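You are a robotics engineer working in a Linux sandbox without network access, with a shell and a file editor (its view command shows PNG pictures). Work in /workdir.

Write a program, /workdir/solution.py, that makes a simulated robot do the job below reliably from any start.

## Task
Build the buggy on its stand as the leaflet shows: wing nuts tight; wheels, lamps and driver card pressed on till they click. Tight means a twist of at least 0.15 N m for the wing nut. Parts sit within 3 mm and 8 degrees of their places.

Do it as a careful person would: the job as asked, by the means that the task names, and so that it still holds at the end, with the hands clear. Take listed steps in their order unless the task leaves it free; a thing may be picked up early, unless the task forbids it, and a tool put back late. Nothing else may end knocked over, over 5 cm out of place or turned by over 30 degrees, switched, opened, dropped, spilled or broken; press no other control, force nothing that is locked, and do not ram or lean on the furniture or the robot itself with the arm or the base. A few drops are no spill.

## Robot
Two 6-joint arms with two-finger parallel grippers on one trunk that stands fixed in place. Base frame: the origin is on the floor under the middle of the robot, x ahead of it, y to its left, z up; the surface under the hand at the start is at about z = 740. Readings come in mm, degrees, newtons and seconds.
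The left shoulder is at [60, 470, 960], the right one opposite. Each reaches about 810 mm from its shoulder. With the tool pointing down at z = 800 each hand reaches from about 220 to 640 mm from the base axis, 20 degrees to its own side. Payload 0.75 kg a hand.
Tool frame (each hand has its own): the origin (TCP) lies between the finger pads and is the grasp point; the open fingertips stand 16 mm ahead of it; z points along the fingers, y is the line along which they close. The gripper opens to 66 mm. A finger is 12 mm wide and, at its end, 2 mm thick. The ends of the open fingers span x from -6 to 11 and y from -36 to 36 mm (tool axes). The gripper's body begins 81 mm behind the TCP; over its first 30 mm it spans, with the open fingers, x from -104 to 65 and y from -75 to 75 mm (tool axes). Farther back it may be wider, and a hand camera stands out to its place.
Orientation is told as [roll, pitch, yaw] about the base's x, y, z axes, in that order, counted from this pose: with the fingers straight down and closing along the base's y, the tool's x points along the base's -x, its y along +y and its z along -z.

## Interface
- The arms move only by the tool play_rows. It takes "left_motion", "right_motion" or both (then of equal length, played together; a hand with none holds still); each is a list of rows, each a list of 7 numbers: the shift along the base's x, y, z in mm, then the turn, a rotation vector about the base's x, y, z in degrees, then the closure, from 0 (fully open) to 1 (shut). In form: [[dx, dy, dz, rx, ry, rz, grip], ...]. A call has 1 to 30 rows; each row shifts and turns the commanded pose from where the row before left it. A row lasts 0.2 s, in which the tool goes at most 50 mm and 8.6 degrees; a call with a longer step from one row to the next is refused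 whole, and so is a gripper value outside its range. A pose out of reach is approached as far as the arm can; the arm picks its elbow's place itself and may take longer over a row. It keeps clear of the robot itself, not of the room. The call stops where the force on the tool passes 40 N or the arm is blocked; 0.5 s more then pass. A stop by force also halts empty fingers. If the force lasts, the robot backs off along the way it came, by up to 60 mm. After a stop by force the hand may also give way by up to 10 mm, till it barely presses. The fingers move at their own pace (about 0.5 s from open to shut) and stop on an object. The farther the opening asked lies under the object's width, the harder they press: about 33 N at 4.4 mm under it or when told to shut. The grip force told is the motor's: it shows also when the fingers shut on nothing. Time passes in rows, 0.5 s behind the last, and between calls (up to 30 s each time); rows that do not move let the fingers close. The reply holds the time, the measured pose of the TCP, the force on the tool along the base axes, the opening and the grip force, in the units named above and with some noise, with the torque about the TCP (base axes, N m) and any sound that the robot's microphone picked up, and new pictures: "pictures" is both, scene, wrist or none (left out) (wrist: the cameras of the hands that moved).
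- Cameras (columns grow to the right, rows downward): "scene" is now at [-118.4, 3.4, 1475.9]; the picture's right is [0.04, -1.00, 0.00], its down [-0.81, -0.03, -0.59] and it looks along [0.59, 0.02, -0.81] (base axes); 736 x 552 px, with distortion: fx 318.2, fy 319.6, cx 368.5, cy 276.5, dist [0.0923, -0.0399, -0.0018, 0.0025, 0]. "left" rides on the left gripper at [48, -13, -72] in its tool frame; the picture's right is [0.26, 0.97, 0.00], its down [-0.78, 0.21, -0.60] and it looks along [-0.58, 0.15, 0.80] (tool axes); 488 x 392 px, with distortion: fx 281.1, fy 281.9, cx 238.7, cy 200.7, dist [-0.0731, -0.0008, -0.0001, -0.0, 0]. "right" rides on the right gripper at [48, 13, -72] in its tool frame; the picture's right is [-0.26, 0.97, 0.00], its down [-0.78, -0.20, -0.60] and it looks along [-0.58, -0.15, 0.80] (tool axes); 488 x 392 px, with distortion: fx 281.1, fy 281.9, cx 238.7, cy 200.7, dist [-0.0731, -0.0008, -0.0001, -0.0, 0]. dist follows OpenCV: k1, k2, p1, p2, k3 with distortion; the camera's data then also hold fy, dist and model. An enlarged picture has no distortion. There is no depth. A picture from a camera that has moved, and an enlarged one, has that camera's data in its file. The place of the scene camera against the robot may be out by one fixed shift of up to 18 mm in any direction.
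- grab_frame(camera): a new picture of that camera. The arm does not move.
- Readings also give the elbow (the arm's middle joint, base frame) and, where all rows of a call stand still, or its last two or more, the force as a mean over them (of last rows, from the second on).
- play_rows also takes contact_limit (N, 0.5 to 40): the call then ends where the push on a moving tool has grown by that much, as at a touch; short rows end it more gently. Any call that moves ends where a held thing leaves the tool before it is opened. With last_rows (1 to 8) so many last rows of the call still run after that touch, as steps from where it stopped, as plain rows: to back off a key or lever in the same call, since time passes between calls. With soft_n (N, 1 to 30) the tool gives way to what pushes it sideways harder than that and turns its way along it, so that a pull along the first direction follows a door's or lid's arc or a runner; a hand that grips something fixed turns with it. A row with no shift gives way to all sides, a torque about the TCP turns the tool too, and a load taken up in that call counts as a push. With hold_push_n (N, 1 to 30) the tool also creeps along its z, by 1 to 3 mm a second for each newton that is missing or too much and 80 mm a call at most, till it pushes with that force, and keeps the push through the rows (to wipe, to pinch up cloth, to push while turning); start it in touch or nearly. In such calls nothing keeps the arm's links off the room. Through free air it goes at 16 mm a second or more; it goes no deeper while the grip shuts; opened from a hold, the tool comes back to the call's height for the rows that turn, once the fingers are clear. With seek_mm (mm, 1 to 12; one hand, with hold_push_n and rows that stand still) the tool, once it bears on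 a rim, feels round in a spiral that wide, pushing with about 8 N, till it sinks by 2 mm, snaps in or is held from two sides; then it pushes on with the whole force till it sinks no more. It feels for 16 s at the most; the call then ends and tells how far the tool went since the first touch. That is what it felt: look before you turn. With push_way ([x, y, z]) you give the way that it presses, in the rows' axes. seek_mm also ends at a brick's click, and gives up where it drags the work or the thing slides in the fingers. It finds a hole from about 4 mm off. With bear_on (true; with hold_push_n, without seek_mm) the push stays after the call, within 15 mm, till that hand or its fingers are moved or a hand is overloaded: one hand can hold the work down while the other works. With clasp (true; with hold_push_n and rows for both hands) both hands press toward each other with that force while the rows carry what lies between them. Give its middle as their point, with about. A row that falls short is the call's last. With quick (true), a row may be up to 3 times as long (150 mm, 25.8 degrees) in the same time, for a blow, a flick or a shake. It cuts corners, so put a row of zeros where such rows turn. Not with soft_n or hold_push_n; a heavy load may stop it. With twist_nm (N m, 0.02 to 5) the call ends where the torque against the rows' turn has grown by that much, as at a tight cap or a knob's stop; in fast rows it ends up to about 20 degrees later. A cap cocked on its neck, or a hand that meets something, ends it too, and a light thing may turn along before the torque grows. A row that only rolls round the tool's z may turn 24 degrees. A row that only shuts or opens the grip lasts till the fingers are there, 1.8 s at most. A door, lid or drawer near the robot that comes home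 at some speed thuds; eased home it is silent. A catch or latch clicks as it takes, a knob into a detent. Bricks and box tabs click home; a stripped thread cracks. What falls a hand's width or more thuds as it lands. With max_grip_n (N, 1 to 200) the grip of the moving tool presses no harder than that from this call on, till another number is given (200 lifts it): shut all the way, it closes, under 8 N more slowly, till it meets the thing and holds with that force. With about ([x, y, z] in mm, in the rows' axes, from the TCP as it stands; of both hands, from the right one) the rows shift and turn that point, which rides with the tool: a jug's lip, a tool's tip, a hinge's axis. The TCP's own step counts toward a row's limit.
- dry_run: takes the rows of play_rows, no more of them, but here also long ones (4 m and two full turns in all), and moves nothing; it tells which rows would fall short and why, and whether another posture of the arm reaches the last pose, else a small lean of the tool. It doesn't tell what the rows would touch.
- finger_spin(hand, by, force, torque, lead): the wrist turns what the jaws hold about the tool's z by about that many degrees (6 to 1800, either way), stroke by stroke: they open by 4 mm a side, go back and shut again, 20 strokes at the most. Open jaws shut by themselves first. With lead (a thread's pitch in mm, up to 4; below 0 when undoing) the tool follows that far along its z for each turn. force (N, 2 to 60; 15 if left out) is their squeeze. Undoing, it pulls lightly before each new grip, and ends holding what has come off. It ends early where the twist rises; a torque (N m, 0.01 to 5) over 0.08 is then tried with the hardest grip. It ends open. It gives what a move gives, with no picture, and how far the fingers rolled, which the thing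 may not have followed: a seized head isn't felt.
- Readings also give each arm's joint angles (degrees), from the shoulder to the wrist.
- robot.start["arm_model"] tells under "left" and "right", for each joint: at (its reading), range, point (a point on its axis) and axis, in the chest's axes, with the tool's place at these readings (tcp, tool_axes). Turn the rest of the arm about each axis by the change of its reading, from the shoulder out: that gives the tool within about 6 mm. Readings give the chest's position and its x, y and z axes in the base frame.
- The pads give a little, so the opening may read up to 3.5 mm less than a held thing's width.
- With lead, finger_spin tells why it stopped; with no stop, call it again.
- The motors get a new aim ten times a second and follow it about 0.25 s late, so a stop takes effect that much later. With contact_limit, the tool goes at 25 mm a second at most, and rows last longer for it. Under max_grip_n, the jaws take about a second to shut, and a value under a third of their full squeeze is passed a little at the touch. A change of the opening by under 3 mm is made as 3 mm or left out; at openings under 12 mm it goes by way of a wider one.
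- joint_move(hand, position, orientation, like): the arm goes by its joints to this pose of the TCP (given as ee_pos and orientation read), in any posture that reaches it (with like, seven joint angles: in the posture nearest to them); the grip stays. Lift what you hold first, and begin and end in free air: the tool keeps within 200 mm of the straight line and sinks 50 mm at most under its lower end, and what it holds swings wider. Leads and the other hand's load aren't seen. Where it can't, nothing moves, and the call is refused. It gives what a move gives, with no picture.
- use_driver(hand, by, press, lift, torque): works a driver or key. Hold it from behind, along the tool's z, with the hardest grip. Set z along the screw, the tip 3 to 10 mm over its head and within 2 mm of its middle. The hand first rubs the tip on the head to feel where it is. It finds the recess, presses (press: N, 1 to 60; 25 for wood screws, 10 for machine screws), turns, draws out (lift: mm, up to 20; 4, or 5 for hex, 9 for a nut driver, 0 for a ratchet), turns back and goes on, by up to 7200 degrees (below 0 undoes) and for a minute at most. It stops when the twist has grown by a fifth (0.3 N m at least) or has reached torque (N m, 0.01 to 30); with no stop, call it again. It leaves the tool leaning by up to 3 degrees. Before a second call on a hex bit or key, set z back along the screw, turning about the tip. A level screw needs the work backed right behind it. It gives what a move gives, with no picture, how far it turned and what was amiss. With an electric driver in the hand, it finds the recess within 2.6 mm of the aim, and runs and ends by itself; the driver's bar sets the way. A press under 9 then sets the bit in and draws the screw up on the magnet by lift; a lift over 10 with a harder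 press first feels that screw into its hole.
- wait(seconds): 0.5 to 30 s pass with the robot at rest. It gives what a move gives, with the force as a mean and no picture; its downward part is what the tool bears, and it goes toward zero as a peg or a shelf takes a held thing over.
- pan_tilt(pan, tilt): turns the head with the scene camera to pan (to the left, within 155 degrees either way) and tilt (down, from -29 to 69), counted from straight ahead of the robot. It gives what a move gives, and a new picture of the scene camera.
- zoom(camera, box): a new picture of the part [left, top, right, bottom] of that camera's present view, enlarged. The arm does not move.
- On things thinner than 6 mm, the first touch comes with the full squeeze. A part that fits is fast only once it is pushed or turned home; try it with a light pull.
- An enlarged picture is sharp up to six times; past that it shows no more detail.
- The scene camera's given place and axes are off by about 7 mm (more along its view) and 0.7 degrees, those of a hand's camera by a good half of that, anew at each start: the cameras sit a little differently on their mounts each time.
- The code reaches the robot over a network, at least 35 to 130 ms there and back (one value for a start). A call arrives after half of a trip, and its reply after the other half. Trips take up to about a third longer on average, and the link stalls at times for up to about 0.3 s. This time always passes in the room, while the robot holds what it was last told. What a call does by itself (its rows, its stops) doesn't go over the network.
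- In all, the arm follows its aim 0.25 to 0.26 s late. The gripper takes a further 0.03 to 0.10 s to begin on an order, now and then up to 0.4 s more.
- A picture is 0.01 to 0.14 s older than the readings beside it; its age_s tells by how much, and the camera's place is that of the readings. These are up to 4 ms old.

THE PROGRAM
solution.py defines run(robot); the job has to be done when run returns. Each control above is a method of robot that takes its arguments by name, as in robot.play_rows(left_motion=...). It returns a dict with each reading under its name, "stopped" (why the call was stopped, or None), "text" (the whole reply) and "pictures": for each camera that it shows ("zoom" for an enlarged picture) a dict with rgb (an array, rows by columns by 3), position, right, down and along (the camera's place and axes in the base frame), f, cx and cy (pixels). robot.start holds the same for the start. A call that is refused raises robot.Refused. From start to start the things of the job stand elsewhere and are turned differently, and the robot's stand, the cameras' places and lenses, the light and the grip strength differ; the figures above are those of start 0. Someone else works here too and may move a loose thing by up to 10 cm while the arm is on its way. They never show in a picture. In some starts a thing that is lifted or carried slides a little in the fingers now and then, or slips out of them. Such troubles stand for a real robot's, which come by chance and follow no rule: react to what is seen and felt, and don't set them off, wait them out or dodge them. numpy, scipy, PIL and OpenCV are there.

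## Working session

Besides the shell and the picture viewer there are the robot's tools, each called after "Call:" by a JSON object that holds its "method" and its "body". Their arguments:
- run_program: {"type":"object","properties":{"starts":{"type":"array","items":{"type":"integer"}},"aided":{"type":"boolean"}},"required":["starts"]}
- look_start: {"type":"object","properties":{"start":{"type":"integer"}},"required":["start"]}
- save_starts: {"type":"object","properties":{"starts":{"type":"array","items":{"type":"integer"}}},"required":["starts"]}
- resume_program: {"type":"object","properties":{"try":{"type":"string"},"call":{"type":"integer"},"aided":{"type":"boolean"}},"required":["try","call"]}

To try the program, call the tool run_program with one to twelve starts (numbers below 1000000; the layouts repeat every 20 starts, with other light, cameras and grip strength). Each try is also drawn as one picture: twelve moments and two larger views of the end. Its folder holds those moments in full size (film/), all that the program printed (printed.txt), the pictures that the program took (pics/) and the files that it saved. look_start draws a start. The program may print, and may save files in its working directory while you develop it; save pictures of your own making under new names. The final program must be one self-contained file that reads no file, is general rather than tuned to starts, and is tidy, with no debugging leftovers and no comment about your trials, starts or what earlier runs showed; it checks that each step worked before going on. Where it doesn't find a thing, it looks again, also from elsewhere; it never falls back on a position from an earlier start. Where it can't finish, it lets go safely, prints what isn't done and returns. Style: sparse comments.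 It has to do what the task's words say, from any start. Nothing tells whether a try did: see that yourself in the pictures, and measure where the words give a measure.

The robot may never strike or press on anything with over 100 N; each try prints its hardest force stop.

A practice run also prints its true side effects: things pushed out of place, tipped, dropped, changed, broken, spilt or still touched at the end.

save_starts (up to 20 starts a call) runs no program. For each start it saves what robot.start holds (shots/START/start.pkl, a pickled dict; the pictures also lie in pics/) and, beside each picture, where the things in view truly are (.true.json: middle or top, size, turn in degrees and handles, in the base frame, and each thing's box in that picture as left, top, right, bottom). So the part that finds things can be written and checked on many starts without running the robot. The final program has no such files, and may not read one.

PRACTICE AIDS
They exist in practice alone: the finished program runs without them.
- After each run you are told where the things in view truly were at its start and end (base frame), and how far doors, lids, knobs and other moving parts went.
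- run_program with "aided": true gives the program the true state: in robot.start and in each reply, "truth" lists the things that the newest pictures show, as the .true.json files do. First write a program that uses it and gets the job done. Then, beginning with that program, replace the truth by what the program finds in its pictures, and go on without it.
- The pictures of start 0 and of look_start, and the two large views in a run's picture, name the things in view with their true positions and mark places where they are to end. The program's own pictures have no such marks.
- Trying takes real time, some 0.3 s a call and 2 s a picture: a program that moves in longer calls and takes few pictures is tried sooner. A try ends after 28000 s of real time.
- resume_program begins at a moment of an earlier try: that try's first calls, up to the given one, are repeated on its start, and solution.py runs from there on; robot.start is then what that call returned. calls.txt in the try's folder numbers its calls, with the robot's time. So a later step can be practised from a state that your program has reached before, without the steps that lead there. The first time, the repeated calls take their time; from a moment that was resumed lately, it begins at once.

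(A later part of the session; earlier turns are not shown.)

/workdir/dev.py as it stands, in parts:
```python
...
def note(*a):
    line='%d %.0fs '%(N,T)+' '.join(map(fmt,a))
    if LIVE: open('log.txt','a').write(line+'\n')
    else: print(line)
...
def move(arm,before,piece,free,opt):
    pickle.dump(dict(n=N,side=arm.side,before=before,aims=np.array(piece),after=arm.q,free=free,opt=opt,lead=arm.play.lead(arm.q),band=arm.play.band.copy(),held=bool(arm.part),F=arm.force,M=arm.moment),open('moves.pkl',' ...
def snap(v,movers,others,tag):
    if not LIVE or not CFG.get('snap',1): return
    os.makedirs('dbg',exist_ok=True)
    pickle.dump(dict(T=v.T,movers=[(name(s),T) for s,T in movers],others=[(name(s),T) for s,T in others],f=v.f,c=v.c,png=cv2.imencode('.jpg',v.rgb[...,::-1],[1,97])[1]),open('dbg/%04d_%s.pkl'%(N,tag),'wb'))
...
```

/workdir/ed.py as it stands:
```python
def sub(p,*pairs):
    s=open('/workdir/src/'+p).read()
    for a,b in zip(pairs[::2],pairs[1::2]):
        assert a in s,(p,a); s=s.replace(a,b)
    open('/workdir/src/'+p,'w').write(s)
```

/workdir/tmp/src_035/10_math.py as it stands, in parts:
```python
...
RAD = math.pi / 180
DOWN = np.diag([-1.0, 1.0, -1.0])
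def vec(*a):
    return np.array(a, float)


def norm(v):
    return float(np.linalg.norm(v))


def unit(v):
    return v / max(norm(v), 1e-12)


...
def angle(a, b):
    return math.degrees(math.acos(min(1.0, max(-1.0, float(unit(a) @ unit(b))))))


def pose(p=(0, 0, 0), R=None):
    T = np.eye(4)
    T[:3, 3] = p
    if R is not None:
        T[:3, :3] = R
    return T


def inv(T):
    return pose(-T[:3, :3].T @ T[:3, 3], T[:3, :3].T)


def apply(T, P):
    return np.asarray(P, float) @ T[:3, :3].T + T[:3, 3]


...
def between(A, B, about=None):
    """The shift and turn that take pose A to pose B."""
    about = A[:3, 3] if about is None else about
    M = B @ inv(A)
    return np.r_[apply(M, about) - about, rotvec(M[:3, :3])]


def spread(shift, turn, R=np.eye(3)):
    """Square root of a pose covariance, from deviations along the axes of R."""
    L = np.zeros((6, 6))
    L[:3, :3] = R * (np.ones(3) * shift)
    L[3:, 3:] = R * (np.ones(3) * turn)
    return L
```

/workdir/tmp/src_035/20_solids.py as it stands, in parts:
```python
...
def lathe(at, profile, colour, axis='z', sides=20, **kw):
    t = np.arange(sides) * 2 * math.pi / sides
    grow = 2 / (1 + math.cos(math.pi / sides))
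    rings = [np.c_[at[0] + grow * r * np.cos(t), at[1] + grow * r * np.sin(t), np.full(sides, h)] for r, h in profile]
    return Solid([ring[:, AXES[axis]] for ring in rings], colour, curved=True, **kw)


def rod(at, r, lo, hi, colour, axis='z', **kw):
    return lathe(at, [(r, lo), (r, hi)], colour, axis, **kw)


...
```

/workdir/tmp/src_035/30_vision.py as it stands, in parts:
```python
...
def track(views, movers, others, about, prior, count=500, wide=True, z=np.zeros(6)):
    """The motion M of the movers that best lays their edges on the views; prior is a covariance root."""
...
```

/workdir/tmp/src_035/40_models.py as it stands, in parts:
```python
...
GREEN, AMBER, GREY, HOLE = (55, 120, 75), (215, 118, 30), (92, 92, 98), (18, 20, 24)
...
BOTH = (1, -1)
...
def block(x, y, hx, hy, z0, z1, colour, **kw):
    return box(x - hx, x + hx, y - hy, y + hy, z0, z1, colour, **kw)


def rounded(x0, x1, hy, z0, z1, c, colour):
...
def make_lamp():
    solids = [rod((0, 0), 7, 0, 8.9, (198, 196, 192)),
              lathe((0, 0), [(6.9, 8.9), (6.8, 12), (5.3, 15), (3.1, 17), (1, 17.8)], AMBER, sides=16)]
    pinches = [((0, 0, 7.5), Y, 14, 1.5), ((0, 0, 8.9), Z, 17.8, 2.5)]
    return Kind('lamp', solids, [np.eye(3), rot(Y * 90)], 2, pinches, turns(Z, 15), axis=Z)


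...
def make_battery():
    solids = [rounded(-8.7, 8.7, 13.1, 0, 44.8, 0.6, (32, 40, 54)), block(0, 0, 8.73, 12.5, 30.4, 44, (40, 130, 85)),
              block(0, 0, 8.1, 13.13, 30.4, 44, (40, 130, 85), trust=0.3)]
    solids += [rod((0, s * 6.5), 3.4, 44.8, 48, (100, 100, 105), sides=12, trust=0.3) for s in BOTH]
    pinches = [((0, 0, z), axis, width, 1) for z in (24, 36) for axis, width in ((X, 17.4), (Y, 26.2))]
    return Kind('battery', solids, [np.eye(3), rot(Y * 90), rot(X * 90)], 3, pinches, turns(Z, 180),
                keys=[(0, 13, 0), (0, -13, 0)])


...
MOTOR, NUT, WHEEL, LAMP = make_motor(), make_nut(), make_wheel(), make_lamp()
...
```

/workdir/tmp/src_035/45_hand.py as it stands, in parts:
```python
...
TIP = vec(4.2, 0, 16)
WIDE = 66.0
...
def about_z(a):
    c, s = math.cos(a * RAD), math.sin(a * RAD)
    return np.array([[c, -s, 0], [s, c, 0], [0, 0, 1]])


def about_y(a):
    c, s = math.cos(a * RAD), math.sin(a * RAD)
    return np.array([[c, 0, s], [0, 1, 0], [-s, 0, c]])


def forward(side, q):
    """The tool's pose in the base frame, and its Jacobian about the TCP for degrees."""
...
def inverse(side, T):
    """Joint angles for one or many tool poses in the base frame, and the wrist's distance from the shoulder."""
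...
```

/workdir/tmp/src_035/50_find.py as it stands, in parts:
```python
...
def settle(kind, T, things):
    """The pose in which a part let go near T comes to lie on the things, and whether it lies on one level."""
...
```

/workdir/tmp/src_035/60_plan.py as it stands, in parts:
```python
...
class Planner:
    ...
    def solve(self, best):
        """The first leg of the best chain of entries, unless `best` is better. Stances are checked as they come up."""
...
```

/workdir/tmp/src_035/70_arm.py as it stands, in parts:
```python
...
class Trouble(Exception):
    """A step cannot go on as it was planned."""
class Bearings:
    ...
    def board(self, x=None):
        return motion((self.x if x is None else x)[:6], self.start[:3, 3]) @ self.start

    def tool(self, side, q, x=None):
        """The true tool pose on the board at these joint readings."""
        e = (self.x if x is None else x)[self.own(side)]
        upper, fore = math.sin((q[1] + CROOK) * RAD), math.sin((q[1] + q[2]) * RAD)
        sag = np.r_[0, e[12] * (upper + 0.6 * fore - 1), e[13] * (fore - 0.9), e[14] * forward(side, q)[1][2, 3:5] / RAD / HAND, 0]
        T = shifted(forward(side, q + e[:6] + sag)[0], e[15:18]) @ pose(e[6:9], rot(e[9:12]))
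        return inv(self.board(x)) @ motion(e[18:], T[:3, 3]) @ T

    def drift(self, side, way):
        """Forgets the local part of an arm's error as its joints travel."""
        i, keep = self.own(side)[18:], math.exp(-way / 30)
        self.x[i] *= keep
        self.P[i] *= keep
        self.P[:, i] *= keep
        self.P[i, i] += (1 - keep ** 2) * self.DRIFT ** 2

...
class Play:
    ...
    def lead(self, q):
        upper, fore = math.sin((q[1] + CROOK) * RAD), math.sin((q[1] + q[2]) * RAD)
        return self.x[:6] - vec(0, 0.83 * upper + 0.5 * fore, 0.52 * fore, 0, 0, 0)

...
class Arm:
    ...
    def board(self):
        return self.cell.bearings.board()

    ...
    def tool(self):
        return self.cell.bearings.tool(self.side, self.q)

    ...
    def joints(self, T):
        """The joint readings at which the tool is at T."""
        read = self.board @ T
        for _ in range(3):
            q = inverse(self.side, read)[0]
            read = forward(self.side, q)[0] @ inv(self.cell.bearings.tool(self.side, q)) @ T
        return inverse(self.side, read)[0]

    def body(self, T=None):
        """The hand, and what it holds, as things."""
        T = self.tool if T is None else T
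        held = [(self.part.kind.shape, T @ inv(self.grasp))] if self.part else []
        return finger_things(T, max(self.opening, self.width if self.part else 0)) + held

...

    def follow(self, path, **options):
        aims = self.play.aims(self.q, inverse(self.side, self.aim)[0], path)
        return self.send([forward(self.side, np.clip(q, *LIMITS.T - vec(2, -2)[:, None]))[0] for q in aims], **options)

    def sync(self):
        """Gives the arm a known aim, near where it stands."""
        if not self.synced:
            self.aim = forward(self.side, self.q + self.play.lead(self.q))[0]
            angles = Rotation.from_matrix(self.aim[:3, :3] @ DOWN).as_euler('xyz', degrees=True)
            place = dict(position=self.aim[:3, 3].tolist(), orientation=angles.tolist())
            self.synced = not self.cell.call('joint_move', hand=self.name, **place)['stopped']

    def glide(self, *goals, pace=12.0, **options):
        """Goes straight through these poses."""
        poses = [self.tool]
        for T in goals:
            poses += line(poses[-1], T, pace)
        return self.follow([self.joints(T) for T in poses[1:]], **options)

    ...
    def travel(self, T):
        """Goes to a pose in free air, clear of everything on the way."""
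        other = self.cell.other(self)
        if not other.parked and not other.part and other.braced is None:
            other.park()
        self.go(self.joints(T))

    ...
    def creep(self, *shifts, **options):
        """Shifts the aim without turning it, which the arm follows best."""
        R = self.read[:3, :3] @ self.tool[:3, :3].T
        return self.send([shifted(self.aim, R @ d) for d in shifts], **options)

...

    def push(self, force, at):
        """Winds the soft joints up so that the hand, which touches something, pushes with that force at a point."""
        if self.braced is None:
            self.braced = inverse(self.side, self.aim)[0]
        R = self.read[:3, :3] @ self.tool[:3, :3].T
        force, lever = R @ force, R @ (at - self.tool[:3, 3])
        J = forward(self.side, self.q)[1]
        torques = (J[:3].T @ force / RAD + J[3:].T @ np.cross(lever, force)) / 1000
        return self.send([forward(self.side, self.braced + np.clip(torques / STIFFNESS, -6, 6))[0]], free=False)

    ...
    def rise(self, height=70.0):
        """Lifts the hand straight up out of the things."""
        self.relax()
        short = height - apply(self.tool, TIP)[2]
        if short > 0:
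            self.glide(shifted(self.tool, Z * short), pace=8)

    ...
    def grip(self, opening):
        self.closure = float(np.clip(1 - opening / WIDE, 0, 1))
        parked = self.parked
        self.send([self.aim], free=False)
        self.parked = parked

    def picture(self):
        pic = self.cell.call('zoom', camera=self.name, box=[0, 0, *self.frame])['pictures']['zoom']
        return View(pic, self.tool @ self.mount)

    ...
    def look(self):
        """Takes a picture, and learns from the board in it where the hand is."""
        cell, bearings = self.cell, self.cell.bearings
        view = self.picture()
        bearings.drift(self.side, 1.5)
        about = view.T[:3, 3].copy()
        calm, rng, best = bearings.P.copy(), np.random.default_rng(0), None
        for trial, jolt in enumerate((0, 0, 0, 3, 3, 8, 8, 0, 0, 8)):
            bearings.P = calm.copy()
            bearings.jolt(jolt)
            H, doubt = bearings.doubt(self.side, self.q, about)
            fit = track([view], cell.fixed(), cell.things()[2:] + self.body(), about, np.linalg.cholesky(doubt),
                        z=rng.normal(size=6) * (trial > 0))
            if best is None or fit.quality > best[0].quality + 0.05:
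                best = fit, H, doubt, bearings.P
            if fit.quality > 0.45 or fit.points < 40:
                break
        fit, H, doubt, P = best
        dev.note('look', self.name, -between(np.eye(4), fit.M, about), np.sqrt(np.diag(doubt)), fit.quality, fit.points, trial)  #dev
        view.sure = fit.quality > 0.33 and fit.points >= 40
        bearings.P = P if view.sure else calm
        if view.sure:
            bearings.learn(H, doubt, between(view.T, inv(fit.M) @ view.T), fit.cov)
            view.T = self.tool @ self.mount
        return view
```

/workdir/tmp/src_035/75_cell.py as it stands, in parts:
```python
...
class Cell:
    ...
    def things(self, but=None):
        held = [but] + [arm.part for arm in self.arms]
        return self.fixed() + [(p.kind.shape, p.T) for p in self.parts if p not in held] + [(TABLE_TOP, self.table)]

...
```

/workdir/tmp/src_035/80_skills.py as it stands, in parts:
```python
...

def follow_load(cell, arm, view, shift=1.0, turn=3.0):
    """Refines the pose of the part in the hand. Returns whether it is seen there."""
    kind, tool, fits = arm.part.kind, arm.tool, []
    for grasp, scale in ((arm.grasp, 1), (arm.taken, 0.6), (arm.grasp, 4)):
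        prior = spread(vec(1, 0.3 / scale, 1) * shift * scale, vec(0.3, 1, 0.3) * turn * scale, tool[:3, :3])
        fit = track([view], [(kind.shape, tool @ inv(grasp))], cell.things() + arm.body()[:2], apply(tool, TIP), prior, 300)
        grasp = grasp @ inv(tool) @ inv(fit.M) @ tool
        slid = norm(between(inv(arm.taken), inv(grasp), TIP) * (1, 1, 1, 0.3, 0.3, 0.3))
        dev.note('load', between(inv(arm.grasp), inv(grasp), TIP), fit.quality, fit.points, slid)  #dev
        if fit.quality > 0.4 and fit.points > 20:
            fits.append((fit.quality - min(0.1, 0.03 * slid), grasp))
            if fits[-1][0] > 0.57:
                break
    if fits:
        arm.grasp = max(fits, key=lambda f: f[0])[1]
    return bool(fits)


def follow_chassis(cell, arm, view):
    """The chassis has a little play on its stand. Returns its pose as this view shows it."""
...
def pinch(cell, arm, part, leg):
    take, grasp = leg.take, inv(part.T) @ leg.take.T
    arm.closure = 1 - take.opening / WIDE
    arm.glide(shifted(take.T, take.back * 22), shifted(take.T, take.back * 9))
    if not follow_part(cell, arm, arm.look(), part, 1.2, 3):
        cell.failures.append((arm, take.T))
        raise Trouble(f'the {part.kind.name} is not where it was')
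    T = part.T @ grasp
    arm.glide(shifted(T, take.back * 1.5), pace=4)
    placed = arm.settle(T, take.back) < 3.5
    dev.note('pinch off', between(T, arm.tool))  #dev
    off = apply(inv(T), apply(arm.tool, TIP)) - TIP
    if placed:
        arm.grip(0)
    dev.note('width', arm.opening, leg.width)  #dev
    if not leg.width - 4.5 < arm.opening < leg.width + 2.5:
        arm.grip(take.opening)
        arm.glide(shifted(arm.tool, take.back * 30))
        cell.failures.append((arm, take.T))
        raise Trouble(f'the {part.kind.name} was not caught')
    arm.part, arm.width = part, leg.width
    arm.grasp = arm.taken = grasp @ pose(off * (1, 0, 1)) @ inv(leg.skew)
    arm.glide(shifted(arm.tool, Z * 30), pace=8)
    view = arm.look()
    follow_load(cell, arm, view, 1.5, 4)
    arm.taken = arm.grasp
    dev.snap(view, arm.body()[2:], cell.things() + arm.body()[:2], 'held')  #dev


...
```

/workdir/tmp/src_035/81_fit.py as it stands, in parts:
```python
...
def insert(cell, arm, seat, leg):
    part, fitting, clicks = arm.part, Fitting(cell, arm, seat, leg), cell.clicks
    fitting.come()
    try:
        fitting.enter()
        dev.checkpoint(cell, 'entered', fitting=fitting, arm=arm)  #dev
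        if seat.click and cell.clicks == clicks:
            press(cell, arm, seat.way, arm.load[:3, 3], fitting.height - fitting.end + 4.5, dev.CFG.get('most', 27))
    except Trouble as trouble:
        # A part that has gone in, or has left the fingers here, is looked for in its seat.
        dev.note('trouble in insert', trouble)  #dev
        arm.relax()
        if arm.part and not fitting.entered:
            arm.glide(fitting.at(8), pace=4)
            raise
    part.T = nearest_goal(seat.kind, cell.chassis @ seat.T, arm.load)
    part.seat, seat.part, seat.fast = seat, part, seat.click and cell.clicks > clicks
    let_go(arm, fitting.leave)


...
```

```bash
cd /workdir; cat > src/82_screw.py <<'E'
# ---------------------------------------------------------------- wing nuts

class Spanner:
    """Turns a wing nut with the fingers as an open fork, which leans no more than the arm's reach demands."""
    GAP, OPEN, END, SLACK, SWING, TWIST, PITCH = 16.0, 21.0, 160.0, 44.0, 25.0, 0.32, 0.75

    def __init__(self, cell, seat):
        self.cell, self.seat, self.nut, self.idle = cell, seat, seat.part, [0.13, 0.13]
        for self.lean in range(55):
            for self.arm in cell.arms:
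                towards = self.foot - apply(inv(self.arm.board), vec(60, 470 * self.arm.side, 960))
                self.R = about_z(math.atan2(towards[1], towards[0]) / RAD) @ about_y(-self.lean) @ DOWN
                if inverse(self.arm.side, self.arm.board @ self.at(90, 0, self.SWING))[1] < 594:
                    return
        raise Trouble(f'the {seat.name} is out of reach')

    @property
    def foot(self):
        return (self.cell.chassis @ self.seat.T)[:3, 3]

    @property
    def height(self):
        return self.nut.T[2, 3] - self.foot[2]

    @property
    def rolled(self):
        x = self.R.T @ self.arm.tool[:3, 0]
        return math.atan2(x[1], x[0]) / RAD

    @property
    def twist(self):
        """The wrist's torque, with its friction."""
        return float(-self.arm.moment @ self.arm.read[:3, 2])

    @property
    def over_bar(self):
        """How high the lowest corner of the fingertips is over the clamp bar."""
        corners = [TIP + vec(x, y, 0) for x in (-5, 5) for y in (-9.5, 9.5)]
        return apply(self.arm.tool, corners)[:, 2].min() - self.foot[2]

    def at(self, roll, lift=0.0, swing=0.0):
        """The tool's pose with the middle of the fingertips on the stud."""
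        R = about_z(-swing) @ self.R @ about_z(roll)
        up = max(5.5 + 0.7 * np.clip(self.height, 0, 6), 3 + 10.3 * math.sin(self.lean * RAD))
        return pose(self.foot + Z * (up + lift) - R @ TIP, R)

    def wings(self, swing=0.0):
        """The least roll at which the fork lies along the wings."""
        u = (about_z(-swing) @ self.R).T @ self.nut.T[:3, 0]
        return (math.atan2(u[1], u[0]) / RAD + self.END) % 180 - self.END

    def measure(self):
        cell, arm, nut = self.cell, self.arm, self.nut
        view, fits = arm.look(), []
        stud = (follow_chassis(cell, arm, view) @ self.seat.T)[:2, 3]
        for turn in (0, 30, -30, 60, -60, 90):
            T = pose((*stud, nut.T[2, 3]), about_z(turn + math.atan2(nut.T[1, 0], nut.T[0, 0]) / RAD))
            fit = track([view], [(NUT.shape, T)], cell.things(nut) + arm.body(), T[:3, 3], spread((0.7, 0.7, 1.5), (1.5, 1.5, 12)), 300)
            fits.append((fit.quality, turn, fit.M @ T))
            if fit.quality > 0.62:
                break
        quality, turn, T = max(fits)
        dev.note('nut', (inv(cell.chassis) @ T)[:3, 3], 'turned', between(nut.T, T)[5], 'tilt', angle(T[:3, 2], Z), quality, len(fits), 'height', self.height)  #dev
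        dev.snap(view, [(NUT.shape, T)], cell.things(nut) + arm.body(), 'nut')  #dev
        if quality < 0.45:
            raise Trouble(f'the {self.seat.name} is not seen on its stud')
        # The turns that it has made tell its height better than one picture does.
        nut.T = pose((*T[:2, 3], nut.T[2, 3] + np.clip(0.3 * (T[2, 3] - nut.T[2, 3]), -0.4, 0.25)), T[:3, :3])

    def engage(self, roll, lift, swing):
        """Lowers the fork over the nut."""
        arm = self.arm
        if abs(roll - self.rolled) > 25:
            arm.roll(roll - self.rolled)
        for _ in range(3):
            arm.glide(self.at(roll, 15, swing), self.at(roll, lift + 1.5, swing), pace=6)
            dev.note('came', between(self.at(roll, lift, swing), arm.tool)[:3])  #dev
            if arm.settle(self.at(roll, lift, swing), Z, 1.6) < 2.8:
                arm.closure = 1 - self.GAP / WIDE
                return
        raise Trouble(f'the fingers do not get round the {self.seat.name}')

    def release(self, roll, swing, turned, loaded):
        """Lifts the fork off the nut, makes it ready for the next stroke and looks at the nut."""
        arm = self.arm
        arm.closure = 1 - self.OPEN / WIDE
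        if loaded:
            arm.grip(self.OPEN)
        arm.follow([arm.joints(self.at(roll - 7 * k, h, swing)) for k, h in enumerate((0, 1, 5, 11, 16), 1)], free=False)
        turned = max(0, turned - self.SLACK)
        self.nut.T = self.nut.T @ pose(-Z * self.PITCH * turned / 360, about_z(-turned))
        arm.sync()
        arm.rise(self.foot[2] + max(self.height, 0) + 19)
        arm.roll(self.wings() - self.rolled)
        self.measure()

    def stroke(self):
        """Runs the nut down as far as the wrist goes. Returns whether it has begun to bear."""
        arm, start = self.arm, self.wings()
        self.engage(start, 1, 0)
        dev.note('engaged', between(self.at(start, 1), arm.tool))  #dev
        stopped = arm.spin(min(self.END - start, 222), self.foot, twist_nm=0.11)
        dev.note('rolled', start, self.rolled, 'off', between(self.at(self.rolled, 1), arm.tool)[:3], 'w', arm.opening, 'twist', self.twist, 'over', self.over_bar)  #dev
        if not stopped and self.height > 2:
            self.idle.append(self.twist)
        self.release(self.rolled, 0, self.rolled - start, stopped or arm.opening > self.GAP + 0.6)
        return bool(stopped) and self.height < 3

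    def clinch(self):
        """Swings the hand about the stud, bearing down so that the chassis keeps on its stand. Returns the twist."""
        arm, start = self.arm, self.wings(-self.SWING)
        roll = start + self.SLACK - 17
        self.engage(roll, 6, -self.SWING)
        arm.creep(-Z * 4.5)
        for swing in np.linspace(-self.SWING, self.SWING, 7)[1:]:
            stopped = arm.glide(self.at(roll, (-swing - self.SWING) / 12, swing), free=False)
            twist = self.twist - max(0.12, np.median(self.idle))
            dev.note('swing', swing, 'twist', twist, 'idle', np.median(self.idle), 'off', between(self.at(roll, 0, swing), arm.tool), 'F', arm.force, 'w', arm.opening, 'over', self.over_bar)  #dev
            if twist > self.TWIST or stopped:
                break
        # Fingers that rub on the bar feel more twist than the nut gets.
        twist = twist if self.over_bar > 0 else min(twist, self.TWIST)
        self.release(roll, swing, roll - start + swing + self.SWING, True)
        return twist

    def tighten(self):
        arm, bearing = self.arm, False
        arm.closure = 1 - self.OPEN / WIDE
        arm.travel(self.at(self.wings(), 20))
        dev.note('spanner', arm.name, 'lean', self.lean)  #dev
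        self.measure()
        for _ in range(30):
            twist = self.clinch() if bearing else 0
            if twist > self.TWIST and self.height < 3:
                dev.note('TIGHT', twist, self.height)  #dev
                return
            bearing = twist > 0.12 or self.stroke()
        raise Trouble(f'the {self.seat.name} does not come tight')
E
cat ed.py; cat t59.py | head -50; cat t17.py; cat t19.py
```

```text
def sub(p,*pairs):
    s=open('/workdir/src/'+p).read()
    for a,b in zip(pairs[::2],pairs[1::2]):
        assert a in s,(p,a); s=s.replace(a,b)
    open('/workdir/src/'+p,'w').write(s)
import re,sys,glob,collections,numpy as np
S=collections.defaultdict(list)
for f in sum([glob.glob(f'runs/{r}*/log.txt') for r in sys.argv[1:]],[]):
    kind=None;last=None;first=False
    for l in open(f):
        m=re.match(r'\d+ \d+s leg (.*) (left|right) ',l)
        if m: kind=m[1]; first=True
        m=re.match(r'(\d+) \d+s load \[(.*)\] (\S+) (\S+) (\S+)',l)
        if m:
            if m[1]!=last: S[kind,'held' if first else 'later'].append([*map(float,m[2].split()),float(m[3]),float(m[4]),float(m[5]),1]); first=False
            else: S[kind,'held' if len(S[kind,'later'])==0 else 'later'][-1][-1]+=1
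            last=m[1]
        m=re.match(r'\d+ \d+s PLACED (.*) \[(.*)\] out \[(.*)\] (\S+) (\S+)',l)
        if m and kind: S[kind,'placed'].append([*map(float,m[2].split()),float(m[4]),float(m[5]),np.mean(list(map(float,m[3].split()))),1])
for k in sorted(S):
    a=np.array(S[k])
    if len(a): print('%-12s %-6s n=%3d'%(*k,len(a)),'rms',np.sqrt((a[:,:6]**2).mean(0)).round(1),'q',np.percentile(a[:,6],(0,10,50,90)).round(2),'pts',np.percentile(a[:,7],(0,50)).round(0),'slid/out',np.percentile(a[:,8],(0,50,90,100)).round(1),'multi %.2f'%(a[:,9]>1).mean())
from lib import *
import time,sys,json
ORDER=[(MOTOR,4),(WHEEL,4),(BAR,2),(CARD,1),(LAMP,2),(MAST,1),(BATTERY,1),(BUMPER,1),(NUT,2)]
def scene(s):
    d=glob.glob(f'runs/00[45]_start{s}/pics')[0]
    TB=mat_pose(View(loadpic(d+'/002_scene.png')))
    v=mosaic([loadpic(d+f'/00{k}_zoom.png') for k in(3,4,5)]); T0=v.T.copy(); v.T=inv(TB)@v.T
    known=[(BOARD,np.eye(4)),(CHASSIS,ON_STAND),(TABLE_TOP,np.eye(4))]
    for pr in(spread(6,(.8,.8,.6)),spread(2,.3)):
        f=track([v],known,[],vec(0,0,0),pr,900); v.T=inv(f.M)@v.T
    return v,known,T0@inv(v.T),f.quality
if __name__=='__main__':
  ims=[];out=pickle.load(open('tmp/found.pkl','rb')) if os.path.exists('tmp/found.pkl') else {}
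  for s in map(int,sys.argv[1:]):
    t=time.time(); v,known,TB,q=scene(s); t1=time.time(); F=Finder(v,known,vec(0,0,0),750); t2=time.time(); parts=[]
    for k,n in ORDER:
        f=F.find(k,n)
        if 0<len(f)<n: f+=F.find(k,n-len(f))
        parts+=[(k,T) for T in f]
    print(s,TB[:3,3].round(),rotvec(TB[:3,:3]).round(1),round(q,2),len(parts),'t %.1f %.1f %.1f'%(t1-t,t2-t1,time.time()-t2),' '.join('%s%d'%(n[:2] if n!='wing nut' else 'nu',100*x) for n,x in F.last))
    out=pickle.load(open('tmp/found.pkl','rb')); out[s]=(TB,[(k.name,T) for k,T in parts]); pickle.dump(out,open('tmp/found.pkl','wb'))
    uv=v.project(np.array([[x,y,z] for x,z in((-220,0),(200,60)) for y in(-450,450)]))[0]; a=np.maximum(uv.min(0),0).astype(int); b=uv.max(0).astype(int)
    ims.append(overlay(v,[(k.shape,T) for k,T in parts],known,count=900)[a[1]:b[1],a[0]:b[0]])
    if len(sys.argv)==2: ims.append(cv2.resize(np.dstack([np.uint8(np.clip(F.usual*128,0,255))]*3),(v.w,v.h))[a[1]:b[1],a[0]:b[0]])
  montage(ims,1 if len(ims)<4 else 2,'tmp/a.png',w=1500 if len(ims)<4 else 980)
# compare found parts with the truth
from lib import *
import json
out=pickle.load(open('tmp/found.pkl','rb')); K={k.name:k for k in(MOTOR,WHEEL,BAR,CARD,LAMP,MAST,BATTERY,BUMPER,NUT)}
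CXY=[(470,50),(470,50),(470,150),(520,50),(470,0),(470,100),(570,100),(470,100),(520,0),(470,0),(470,0),(470,50),(420,50),(520,0),(520,0),(470,0),(470,100),(420,50),(520,100),(470,50)]
if __name__=='__main__':
  for s,(TB,parts) in sorted(out.items()):
    th=json.load(open(f'shots/{s}/pics/000_scene.true.json'))['things']; o=vec(CXY[s][0]-5,CXY[s][1],749); bad=[]
    for t in th:
        c=vec(*t['centre'])-o; cand=[(norm(apply(T,K[n].shape.centre)-c),n,T) for n,T in parts if n.split()[-1] in t['name']]
        if not cand: 
            if 'chassis' not in t['name']: bad.append(t['name']+' missing')
            continue
        e,n,T=min(cand,key=lambda x:x[0])
        if e>3.5: bad.append('%s %.0f'%(n,e))
    for n,T in parts:
        if n=='wheel' and T[1,1]*np.sign(T[1,3])<.99: bad.append('wheel dir %.2f'%(T[1,1]*np.sign(T[1,3])))
        if n=='motor' and T[1,1]*np.sign(T[1,3])<.99: bad.append('motor dir')
    print(s,len(parts),bad)
```

```bash
cd /workdir; cat > /tmp/e1.py <<'E'
from ed import sub
sub('70_arm.py',
'''    def follow(self, path, **options):
        aims = self.play.aims(self.q, inverse(self.side, self.aim)[0], path)
''','''    def follow(self, path, aim=None, **options):
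        aims = self.play.aims(self.q, inverse(self.side, self.aim)[0] if aim is None else aim, path)
''',
'''    def push(self, force, at):''',
'''    def spin(self, degrees, point, **options):
        """Rolls the hand by the wrist's joints alone, with the middle of the fingertips kept over a point."""
        path, q, count = [], self.q, int(abs(degrees) / 7.7) + 1
        for _ in range(count):
            q = q - vec(0, 0, 0, 0, 0, self.side * degrees / count)
            for _ in range(2):
                J = self.board[:3, :2].T @ forward(self.side, q)[1][:3, 3:5]
                q[3:5] += np.linalg.solve(J, (point - apply(self.cell.bearings.tool(self.side, q), TIP))[:2])
            path.append(q)
        # Aims in the middle of their bands keep the big joints still.
        return self.follow(path, self.q + self.play.lead(self.q), free=False, **options)

    def push(self, force, at):''',
'''        view = self.picture()
        bearings.drift(self.side, 1.5)
        about = view.T[:3, 3].copy()
        calm, rng, best = bearings.P.copy(), np.random.default_rng(0), None
        for trial, jolt in enumerate((0, 0, 0, 3, 3, 8, 8, 0, 0, 8)):
            bearings.P = calm.copy()
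''','''        bearings.drift(self.side, 1.5)
        calm, rng = bearings.P.copy(), np.random.default_rng(0)
        for trial, jolt in enumerate((0, 0, 0, 0, 3, 3, 8, 8, 0, 0, 8)):
            if trial < 2:
                # The first picture may be older than the arm's last move.
                view, best = self.picture(), None
            about, bearings.P = view.T[:3, 3].copy(), calm.copy()
''',
'''z=rng.normal(size=6) * (trial > 0))''','''z=rng.normal(size=6) * (trial > 1))''')
sub('40_models.py',
'''    solids = [rounded(-8.7, 8.7, 13.1, 0, 44.8, 0.6, (32, 40, 54)), block(0, 0, 8.73, 12.5, 30.4, 44, (40, 130, 85)),
              block(0, 0, 8.1, 13.13, 30.4, 44, (40, 130, 85), trust=0.3)]
    solids += [rod((0, s * 6.5), 3.4, 44.8, 48, (100, 100, 105), sides=12, trust=0.3) for s in BOTH]
''','''    solids = [rounded(-8.65, 8.65, 13.1, 0, 44.3, 0.65, (30, 36, 48)), block(0, 0, 8.68, 12.4, 30.8, 43.6, (30, 115, 70))]
    solids += [rod((0, s * 6.5), 3.4, 44.3, 47.7, (130, 128, 126), sides=12) for s in BOTH]
''',
'''                keys=[(0, 13, 0), (0, -13, 0)])''','''                keys=[(0, 13, 0), (0, -13, 0)], shiny=True)''',
'''    solids = [rod((0, 0), 7, 0, 8.9, (198, 196, 192)),
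              lathe((0, 0), [(6.9, 8.9), (6.8, 12), (5.3, 15), (3.1, 17), (1, 17.8)], AMBER, sides=16)]''',
'''    solids = [rod((0, 0), 6.9, 0, 8.85, (198, 196, 192)),
              lathe((0, 0), [(6.85, 8.85), (6.5, 12), (5.55, 15), (3.6, 17), (1, 17.8)], AMBER, sides=16)]''')
sub('80_skills.py',
'''def follow_load(cell, arm, view, shift=1.0, turn=3.0):
    """Refines the pose of the part in the hand. Returns whether it is seen there."""
    kind, tool, fits = arm.part.kind, arm.tool, []
    for grasp, scale in ((arm.grasp, 1), (arm.taken, 0.6), (arm.grasp, 4)):
        prior = spread(vec(1, 0.3 / scale, 1) * shift * scale, vec(0.3, 1, 0.3) * turn * scale, tool[:3, :3])
        fit = track([view], [(kind.shape, tool @ inv(grasp))], cell.things() + arm.body()[:2], apply(tool, TIP), prior, 300)
        grasp = grasp @ inv(tool) @ inv(fit.M) @ tool
        slid = norm(between(inv(arm.taken), inv(grasp), TIP) * (1, 1, 1, 0.3, 0.3, 0.3))
        dev.note('load', between(inv(arm.grasp), inv(grasp), TIP), fit.quality, fit.points, slid)  #dev
        if fit.quality > 0.4 and fit.points > 20:
            fits.append((fit.quality - min(0.1, 0.03 * slid), grasp))
            if fits[-1][0] > 0.57:
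                break
    if fits:
        arm.grasp = max(fits, key=lambda f: f[0])[1]
    return bool(fits)
''','''def follow_load(cell, arm, view, leeway=0.7):
    """Refines the pose of the part in the hand, which may have slid since it was taken. Returns whether it is seen there."""
    kind, tool, fits = arm.part.kind, arm.tool, []
    tip = apply(tool, TIP)
    sight = unit(tip - view.T[:3, 3])
    for size, handicap in ((leeway, 0), (4, 0.07)):
        prior = spread((size, 0.3, size), vec(1, 3, 1) * size, tool[:3, :3])
        # A part's size in the picture tells its distance poorly.
        prior[:3] -= 0.5 * np.outer(sight, sight) @ prior[:3]
        fit = track([view], [(kind.shape, tool @ inv(arm.taken))], cell.things() + arm.body()[:2], tip, prior, 300)
        grasp = arm.taken @ inv(tool) @ inv(fit.M) @ tool
        slid = norm(between(inv(arm.taken), inv(grasp), TIP) * (1, 1, 1, 0.3, 0.3, 0.3))
        dev.note('load', between(inv(arm.taken), inv(grasp), TIP), fit.quality, fit.points, slid)  #dev
        if fit.quality > 0.4 and fit.points > 20:
            fits.append((fit.quality - handicap, grasp, grasp if handicap else arm.taken))
            if fit.quality > 0.7 and slid < 2 * size:
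                break
    if fits:
        arm.grasp, arm.taken = max(fits, key=lambda f: f[0])[1:]
    return bool(fits)
''',
'''    follow_load(cell, arm, view, 1.5, 4)''','''    follow_load(cell, arm, view, 1.3)''')
sub('80_skills.py','leeway=0.7','doubt=0.7','((leeway, 0), (4, 0.07))','((doubt, 0), (4, 0.07))')
sub('81_fit.py',"dev.CFG.get('most', 27)",'27')
E
PYTHONPATH=. python /tmp/e1.py; python build.py upto=8 bad=1 tries=3 cap=2400; ./r t17.py 0 1 2 3 4 5 6 7 8 9 10 11 12 13 14 15 16 17 18 19 2>&1 | cut -c1-200 | tail -20; ./r t19.py
```

```text
built {'upto': 8, 'bad': 1, 'tries': 3, 'cap': 2400} 2494
0 [473.  38. 757.] [-0.1  0.3 -0.4] 0.66 18 t 0.6 0.4 12.2 mo79 mo78 mo78 mo77 _58 wh76 wh76 wh70 wh68 _66 cl73 cl72 _49 dr81 _48 _42 _42 la76 la66 fl76 _62 _58 ba74 _56 _51 bu70 _62 _55 nu84 nu84 _61
1 [478.  45. 755.] [ 0.2  0.3 -0.4] 0.65 17 t 0.5 1.9 17.9 mo83 mo82 mo79 mo76 _59 wh76 wh75 wh70 wh69 cl75 cl75 _42 dr74 _54 _45 la84 fl77 _60 _55 ba78 _50 _47 _45 bu87 _77 _77 nu83 nu81 _56 _55 _55
2 [462. 160. 745.] [ 0.6  0.9 -0.2] 0.7 18 t 0.5 0.5 11.5 mo84 mo82 mo79 mo78 _58 _43 wh72 wh72 wh70 wh68 cl76 _76 cl74 _42 dr86 _44 la87 la83 fl79 _61 ba70 _70 _42 bu80 _79 _65 nu84 nu76 _54 _54 _46
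3 [511.  61. 746.] [ 0.5  0.8 -0.2] 0.65 18 t 0.4 1.7 16.8 mo82 mo82 mo81 mo78 _42 wh75 wh74 wh72 wh70 cl75 cl74 _44 dr79 _47 la82 la69 _68 _43 fl79 _60 ba77 _50 _44 _44 bu82 _78 _78 nu86 nu84 _82 _57
4 [473. -11. 746.] [-0.3  0.2  0.1] 0.64 18 t 0.4 1.8 16.5 mo82 mo79 mo78 mo78 _78 _57 wh79 wh76 wh68 wh68 _68 _63 cl76 _76 cl73 dr77 _61 la90 la88 _46 fl69 _58 ba75 _60 _51 _46 bu84 _84 _84 nu86 nu85
5 [492. 109. 738.] [ 0.3  0.2 -0.2] 0.68 18 t 0.4 0.3 11.2 mo82 mo82 mo77 mo70 _58 _48 wh79 wh75 wh68 wh68 _67 _65 cl74 cl73 _59 _52 dr83 _55 _42 la88 la88 _42 fl76 _60 _57 ba74 _47 _46 _45 bu82 _73 _
6 [554.  90. 735.] [ 0.2  0.8 -0.3] 0.69 18 t 0.4 1.7 16.8 mo85 mo83 mo78 mo73 _61 wh79 wh74 wh73 wh72 cl77 cl76 _76 _44 dr82 _46 _45 _43 la83 la78 fl79 _61 _44 ba76 _76 _72 _43 bu67 _67 nu83 nu82 _80
7 [466. 103. 737.] [0.3 0.7 0.2] 0.69 18 t 0.4 1.9 16.4 mo82 mo81 mo79 mo77 _58 wh76 wh75 wh75 wh72 _65 cl74 cl74 _73 _45 dr84 _45 _43 la70 la67 _42 fl79 _58 ba78 _78 _66 bu60 _60 _52 _45 nu84 nu83 _5
8 [523. -20. 757.] [-0.3  0.5 -1. ] 0.68 18 t 0.4 0.3 10.9 mo83 mo82 mo80 mo79 _52 wh76 wh76 _75 wh69 wh68 _57 cl76 cl75 _75 _52 dr84 _52 la85 la55 fl73 _57 _51 ba77 _55 _44 bu68 _67 _52 nu83 nu82 _56
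9 [474. -24. 750.] [-0.4 -0.1 -0.8] 0.72 17 t 0.4 0.3 11.6 mo82 mo82 mo81 mo79 _54 wh75 wh75 wh70 wh68 _44 cl77 _77 cl74 dr83 la74 _42 fl71 _54 ba82 _82 bu76 _76 _53 nu87 nu83 _79 _57 _49
10 [486.  10. 747.] [0.5 0.4 0.3] 0.66 18 t 0.4 1.6 16.7 mo83 mo80 mo80 _80 mo78 _61 _59 wh77 wh77 wh71 wh71 _70 cl76 cl75 _57 _44 dr84 la83 la82 _44 fl72 _61 ba73 _72 _42 bu66 _66 _50 nu87 nu85 _72 _
11 [458.  64. 756.] [0.  0.6 0.4] 0.7 18 t 0.4 0.4 10.7 mo81 mo80 mo79 mo78 wh76 wh73 wh71 wh63 _59 cl75 cl74 dr82 _82 la80 la61 fl77 _59 _46 ba77 _47 bu62 _54 _46 nu82 nu79 _54 _51 _48
12 [409.  44. 753.] [0.1 0.3 0.2] 0.62 18 t 0.4 0.3 11.4 mo81 mo81 mo80 mo80 wh78 wh77 wh72 wh70 _57 cl77 _76 cl74 dr82 _54 _49 la72 la61 fl67 _56 _52 ba75 _50 bu73 _72 nu90 nu83 _53 _51 _51
13 [510.  -2. 757.] [-0.3  0.7  0.3] 0.68 18 t 0.4 1.5 16.4 mo82 _82 mo81 mo80 mo80 wh78 wh77 wh71 wh68 cl78 cl78 _58 _43 _42 dr74 _45 la83 la77 _46 fl72 _53 _46 ba72 _71 _45 bu81 _81 _60 _45 nu85 nu8
14 [534.   3. 759.] [-0.3 -0.2  0.5] 0.62 18 t 0.4 1.9 18.2 mo82 mo81 _81 mo80 mo78 _78 wh77 wh76 wh71 wh67 cl74 cl73 _43 dr82 _45 la77 la60 fl69 _59 ba66 _65 _57 bu70 _69 _53 nu86 nu85 _82 _52 _45
15 [481.   9. 756.] [ 0.6  0.2 -0.5] 0.65 18 t 0.4 1.8 17.0 mo82 _82 mo81 mo78 mo77 wh75 wh74 wh70 wh67 _47 _46 cl75 cl75 _61 _44 dr78 _48 la81 la77 fl73 _60 ba66 _66 _54 bu63 _50 nu85 nu75 _71 _62 _4
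16 [477.  98. 742.] [-0.4  0.2  0.1] 0.64 18 t 0.5 1.7 17.8 mo81 mo79 mo74 mo73 _49 wh75 wh73 wh72 wh71 cl75 cl74 _74 _42 dr83 _54 la74 la73 fl78 _57 _43 ba78 _54 _54 _50 bu80 _78 _77 _48 nu84 nu60 _5
17 [427.  46. 765.] [-0.7  0.1 -0.1] 0.69 18 t 0.4 1.7 17.0 mo83 mo81 _81 mo80 mo79 _59 wh77 wh74 wh73 _72 wh72 cl74 cl74 _43 dr84 _48 la86 la80 fl78 _62 ba76 _76 _50 _46 bu79 _79 _79 nu83 nu77 _72 _6
18 [520. 125. 755.] [0.2 0.2 1. ] 0.68 17 t 0.4 1.6 18.8 mo82 mo82 mo80 _80 mo78 _65 wh75 wh74 wh74 wh70 _61 cl76 cl74 _51 _44 dr54 _48 la88 la86 _44 fl79 _56 _55 _44 _42 bu48 _48 _47 nu91 nu81 _66 _6
19 [458.  50. 748.] [ 0.3  0.9 -0.5] 0.7 18 t 0.5 0.4 13.2 mo80 mo80 mo79 mo76 wh74 wh73 wh72 _71 wh70 cl75 cl75 _61 dr85 _48 la84 la75 fl76 _57 ba76 _60 _44 _44 bu77 _75 _66 nu83 nu81 _58 _55 _55
0 18 ['bumper 4']
1 17 []
2 18 []
3 18 ['bumper 5']
4 18 []
5 18 ['bumper 7', 'wheel dir -1.00']
6 18 []
7 18 []
8 18 []
9 17 []
10 18 ['flag mast 4']
11 18 ['flag mast 4']
12 18 []
13 18 []
14 18 []
15 18 []
16 18 ['flag mast 4', 'wing nut 15']
17 18 []
18 17 ['bumper 17', 'block battery missing', 'wheel dir -1.00']
19 18 []
```

```bash
cd /workdir; ./r t59.py 035 034 | grep -E "placed|later"; grep -h PLACED runs/035_start2*/log.txt | cut -c1-130
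```

```text
battery      later  n= 18 rms [0.3 0.2 0.6 0.6 1.9 0.6] q [0.34 0.38 0.5  0.6 ] pts [111. 131.] slid/out [0.1 6.4 7.  7.4] multi 0.89
battery      placed n=  2 rms [0.4 0.9 3.2 2.2 1.3 0.4] q [0.46 0.47 0.52 0.57] pts [105. 105.] slid/out [-4.6 -2.   0.1  0.6] multi 0.00
bumper       later  n=  9 rms [0.2 0.1 0.4 0.6 0.7 0.3] q [0.38 0.4  0.56 0.64] pts [234. 272.] slid/out [0.2 0.5 1.1 2.2] multi 0.56
bumper       placed n=  6 rms [0.5 0.3 1.4 1.  1.3 0.3] q [0.39 0.4  0.62 0.66] pts [140. 187.] slid/out [0.2 0.8 2.2 2.3] multi 0.00
clamp bar    later  n= 33 rms [0.3 0.1 0.5 0.4 0.5 0.2] q [0.58 0.64 0.71 0.76] pts [223. 296.] slid/out [0.2 0.6 2.1 2.4] multi 0.12
clamp bar    placed n= 16 rms [0.2 0.3 0.9 0.3 0.6 0.3] q [0.63 0.64 0.7  0.76] pts [186. 262.] slid/out [0.5 0.8 1.1 1.7] multi 0.00
driver card  later  n=  9 rms [0.2 0.1 0.3 0.1 0.6 0.2] q [0.77 0.78 0.79 0.85] pts [146. 180.] slid/out [0.2 0.6 0.8 1. ] multi 0.00
driver card  placed n=  2 rms [0.3 0.6 0.  1.1 0.6 0.6] q [0.67 0.68 0.74 0.8 ] pts [122. 124.] slid/out [-0. -0. -0.  0.] multi 0.00
flag mast    later  n= 12 rms [0.2 0.  0.2 0.2 0.2 0.3] q [0.5  0.51 0.58 0.62] pts [110. 142.] slid/out [0.4 0.6 0.8 0.8] multi 0.50
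flag mast    placed n=  2 rms [0.2 0.4 1.  0.4 0.1 0.9] q [0.53 0.55 0.62 0.7 ] pts [83. 96.] slid/out [-0.8  0.2  1.   1.2] multi 0.00
lamp         later  n= 25 rms [0.5 0.2 0.9 0.2 1.4 0.4] q [0.4  0.46 0.6  0.69] pts [74. 82.] slid/out [0.3 1.6 2.3 2.8] multi 0.68
lamp         placed n=  6 rms [0.9 0.9 2.2 0.3 0.5 0.3] q [0.7  0.76 0.84 0.9 ] pts [53. 57.] slid/out [-3.1 -2.  -0.1  1.5] multi 0.00
motor        later  n= 69 rms [0.1 0.1 0.2 0.5 0.5 0.2] q [0.47 0.56 0.66 0.73] pts [ 87. 169.] slid/out [0.1 0.4 1.  2.7] multi 0.25
motor        placed n= 32 rms [0.4 0.2 0.5 1.2 0.5 0.4] q [0.48 0.55 0.66 0.7 ] pts [ 86. 134.] slid/out [-1.2 -0.2  0.5  0.9] multi 0.00
wheel        later  n= 43 rms [0.4 0.1 0.2 0.3 0.3 1.1] q [0.48 0.56 0.63 0.74] pts [ 84. 129.] slid/out [0.1 0.2 0.8 5.1] multi 0.19
wheel        placed n= 23 rms [0.8 1.6 0.8 0.8 0.9 0.8] q [0.03 0.04 0.52 0.72] pts [ 81. 134.] slid/out [-3.8 -0.1  1.2  5.7] multi 0.00
wing nut     later  n= 34 rms [0.2 0.1 0.3 0.3 0.6 0.4] q [0.7  0.77 0.82 0.86] pts [101. 120.] slid/out [0.2 0.4 0.6 1.5] multi 0.00
wing nut     placed n= 32 rms [0.4 0.6 4.  0.9 0.6 1.9] q [0.   0.   0.66 0.86] pts [ 0. 72.] slid/out [-1.2  2.8  5.9 13.2] multi 0.00
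84 148s PLACED rear left motor [-0.4 -0.5 0.3 0.1 0.3 0.0] out [0.3 0.5] 0.70 134.55
128 210s PLACED rear right motor [0.2 -0.2 -0.2 2.1 -0.2 0.0] out [-0.1 -0.3] 0.76 109.31
149 235s PLACED front left motor [0.6 -0.2 -0.8 1.2 -0.6 0.4] out [-0.9 -0.3] 0.57 134.43
184 272s PLACED front right motor [0.4 0.1 -0.6 -1.0 -0.4 -0.0] out [-0.6 -0.2] 0.75 115.55
210 304s PLACED rear clamp bar [0.0 0.3 0.6 0.0 -0.1 -0.3] out [0.6 0.6] 0.67 258.97
237 338s PLACED front clamp bar [0.2 -0.3 0.7 -0.3 -0.2 0.1] out [0.6 0.8] 0.79 269.95
258 362s PLACED rear wing nut [-0.2 0.3 4.5 0.6 -0.1 -0.3] out [4.5] 0.77 89.98
411 599s PLACED front wing nut [0.4 -0.3 2.9 0.2 -0.1 -0.4] out [2.9] 0.88 94.04
580 836s PLACED rear left wheel [0.2 0.2 0.1 0.1 1.8 0.0] out [0.2] 0.54 143.01
635 890s PLACED rear right wheel [-0.5 0.4 -0.3 0.1 0.4 -0.8] out [-0.4] 0.73 114.12
678 934s PLACED front left wheel [0.3 -0.3 -0.8 0.4 0.8 0.0] out [-0.3] 0.54 135.83
719 975s PLACED front right wheel [-0.2 1.2 0.3 0.7 1.2 0.1] out [-1.2] 0.75 120.07
747 1016s PLACED bumper [-0.2 -0.2 2.3 1.8 -1.2 0.5] out [1.4 3.3] 0.68 196.20
749 1018s PLACED bumper [0.2 0.2 0.9 0.1 0.0 0.2] out [0.9 1.0] 0.42 140.10
828 1153s PLACED left lamp [1.2 1.1 -3.1 -0.7 -0.3 -0.6] out [-3.1] 0.84 54.00
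878 1230s PLACED right lamp [0.3 -0.2 1.5 -0.0 -1.1 0.0] out [1.5] 0.70 58.81
917 1285s PLACED driver card [-0.4 0.9 0.0 1.5 0.9 0.7] out [0.4 -0.4] 0.81 122.08
970 1347s PLACED battery [0.5 -1.1 -4.5 3.0 1.7 -0.5] out [-5.2 -3.9] 0.46 105.09
1030 1416s PLACED flag mast [0.3 0.3 1.2 0.5 0.1 -0.7] out [1.2] 0.72 109.58
63 119s PLACED rear left motor [0.2 -0.1 -0.0 1.7 -0.2 0.2] out [0.0 -0.1] 0.66 138.68
86 150s PLACED rear right motor [0.2 0.2 -0.2 -0.7 -0.3 -0.1] out [-0.1 -0.4] 0.61 154.24
109 180s PLACED front left motor [0.4 0.0 -0.7 1.4 -0.7 0.5] out [-0.8 -0.2] 0.56 155.81
137 216s PLACED front right motor [0.2 0.2 -0.1 -1.2 0.2 -0.6] out [-0.0 -0.3] 0.58 153.00
158 245s PLACED rear clamp bar [-0.2 0.2 1.1 0.1 0.2 0.1] out [1.1 1.1] 0.74 262.75
178 270s PLACED front clamp bar [0.1 0.1 0.5 -0.1 -0.2 -0.0] out [0.6 0.5] 0.69 283.94
214 314s PLACED rear wing nut [0.2 0.5 5.0 0.7 -0.1 0.1] out [5.0] 0.74 97.68
316 476s PLACED rear wing nut [0.0 0.0 0.0 0.0 0.0 0.0] out [0.0] 0.00 0
318 489s PLACED rear wing nut [-0.0 -0.6 -1.2 0.2 -1.3 1.2] out [-1.2] 0.85 57.45
371 586s PLACED rear wing nut [-0.0 -0.0 0.0 0.0 0.0 0.0] out [0.0] 0.00 0
373 598s PLACED rear wing nut [-0.9 0.2 -0.8 -0.4 0.1 -2.2] out [-0.8] 0.54 55.81
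439 688s PLACED front wing nut [0.2 -0.2 2.9 0.7 -0.4 -0.3] out [2.9] 0.87 102.10
596 925s PLACED rear left wheel [0.4 -0.6 0.2 -0.4 2.0 0.0] out [-0.6] 0.52 161.75
639 972s PLACED rear right wheel [-0.2 0.4 -0.1 0.8 1.0 -0.2] out [-0.4] 0.71 168.79
680 1017s PLACED front left wheel [0.2 -0.4 -0.5 0.4 0.5 0.1] out [-0.4] 0.52 141.50
728 1068s PLACED front right wheel [0.4 0.1 -0.1 -0.0 0.4 -0.0] out [-0.1] 0.69 134.09
751 1098s PLACED bumper [-0.9 -0.2 2.1 1.8 -2.1 0.5] out [3.1 1.2] 0.63 222.73
753 1101s PLACED bumper [-0.5 -0.2 0.7 0.1 -1.0 0.3] out [0.7 0.6] 0.39 177.44
756 1110s PLACED bumper [-0.1 -0.4 0.1 0.1 -1.3 0.1] out [0.2 0.1] 0.65 153.90
801 1177s PLACED left lamp [0.3 -0.8 -1.6 -0.3 0.4 0.5] out [-1.6] 0.92 59.22
845 1243s PLACED right lamp [0.9 -0.9 -1.9 -0.2 0.1 0.2] out [-1.9] 0.84 59.00
876 1287s PLACED driver card [-0.2 -0.1 -0.0 0.1 0.1 0.4] out [0.0 -0.1] 0.67 125.46
900 1324s PLACED battery [-0.2 -0.6 0.6 -0.8 0.5 -0.3] out [0.4 0.8] 0.58 104.51
922 1348s PLACED flag mast [-0.1 0.5 -0.8 0.0 0.0 1.1] out [-0.8] 0.53 83.23
```

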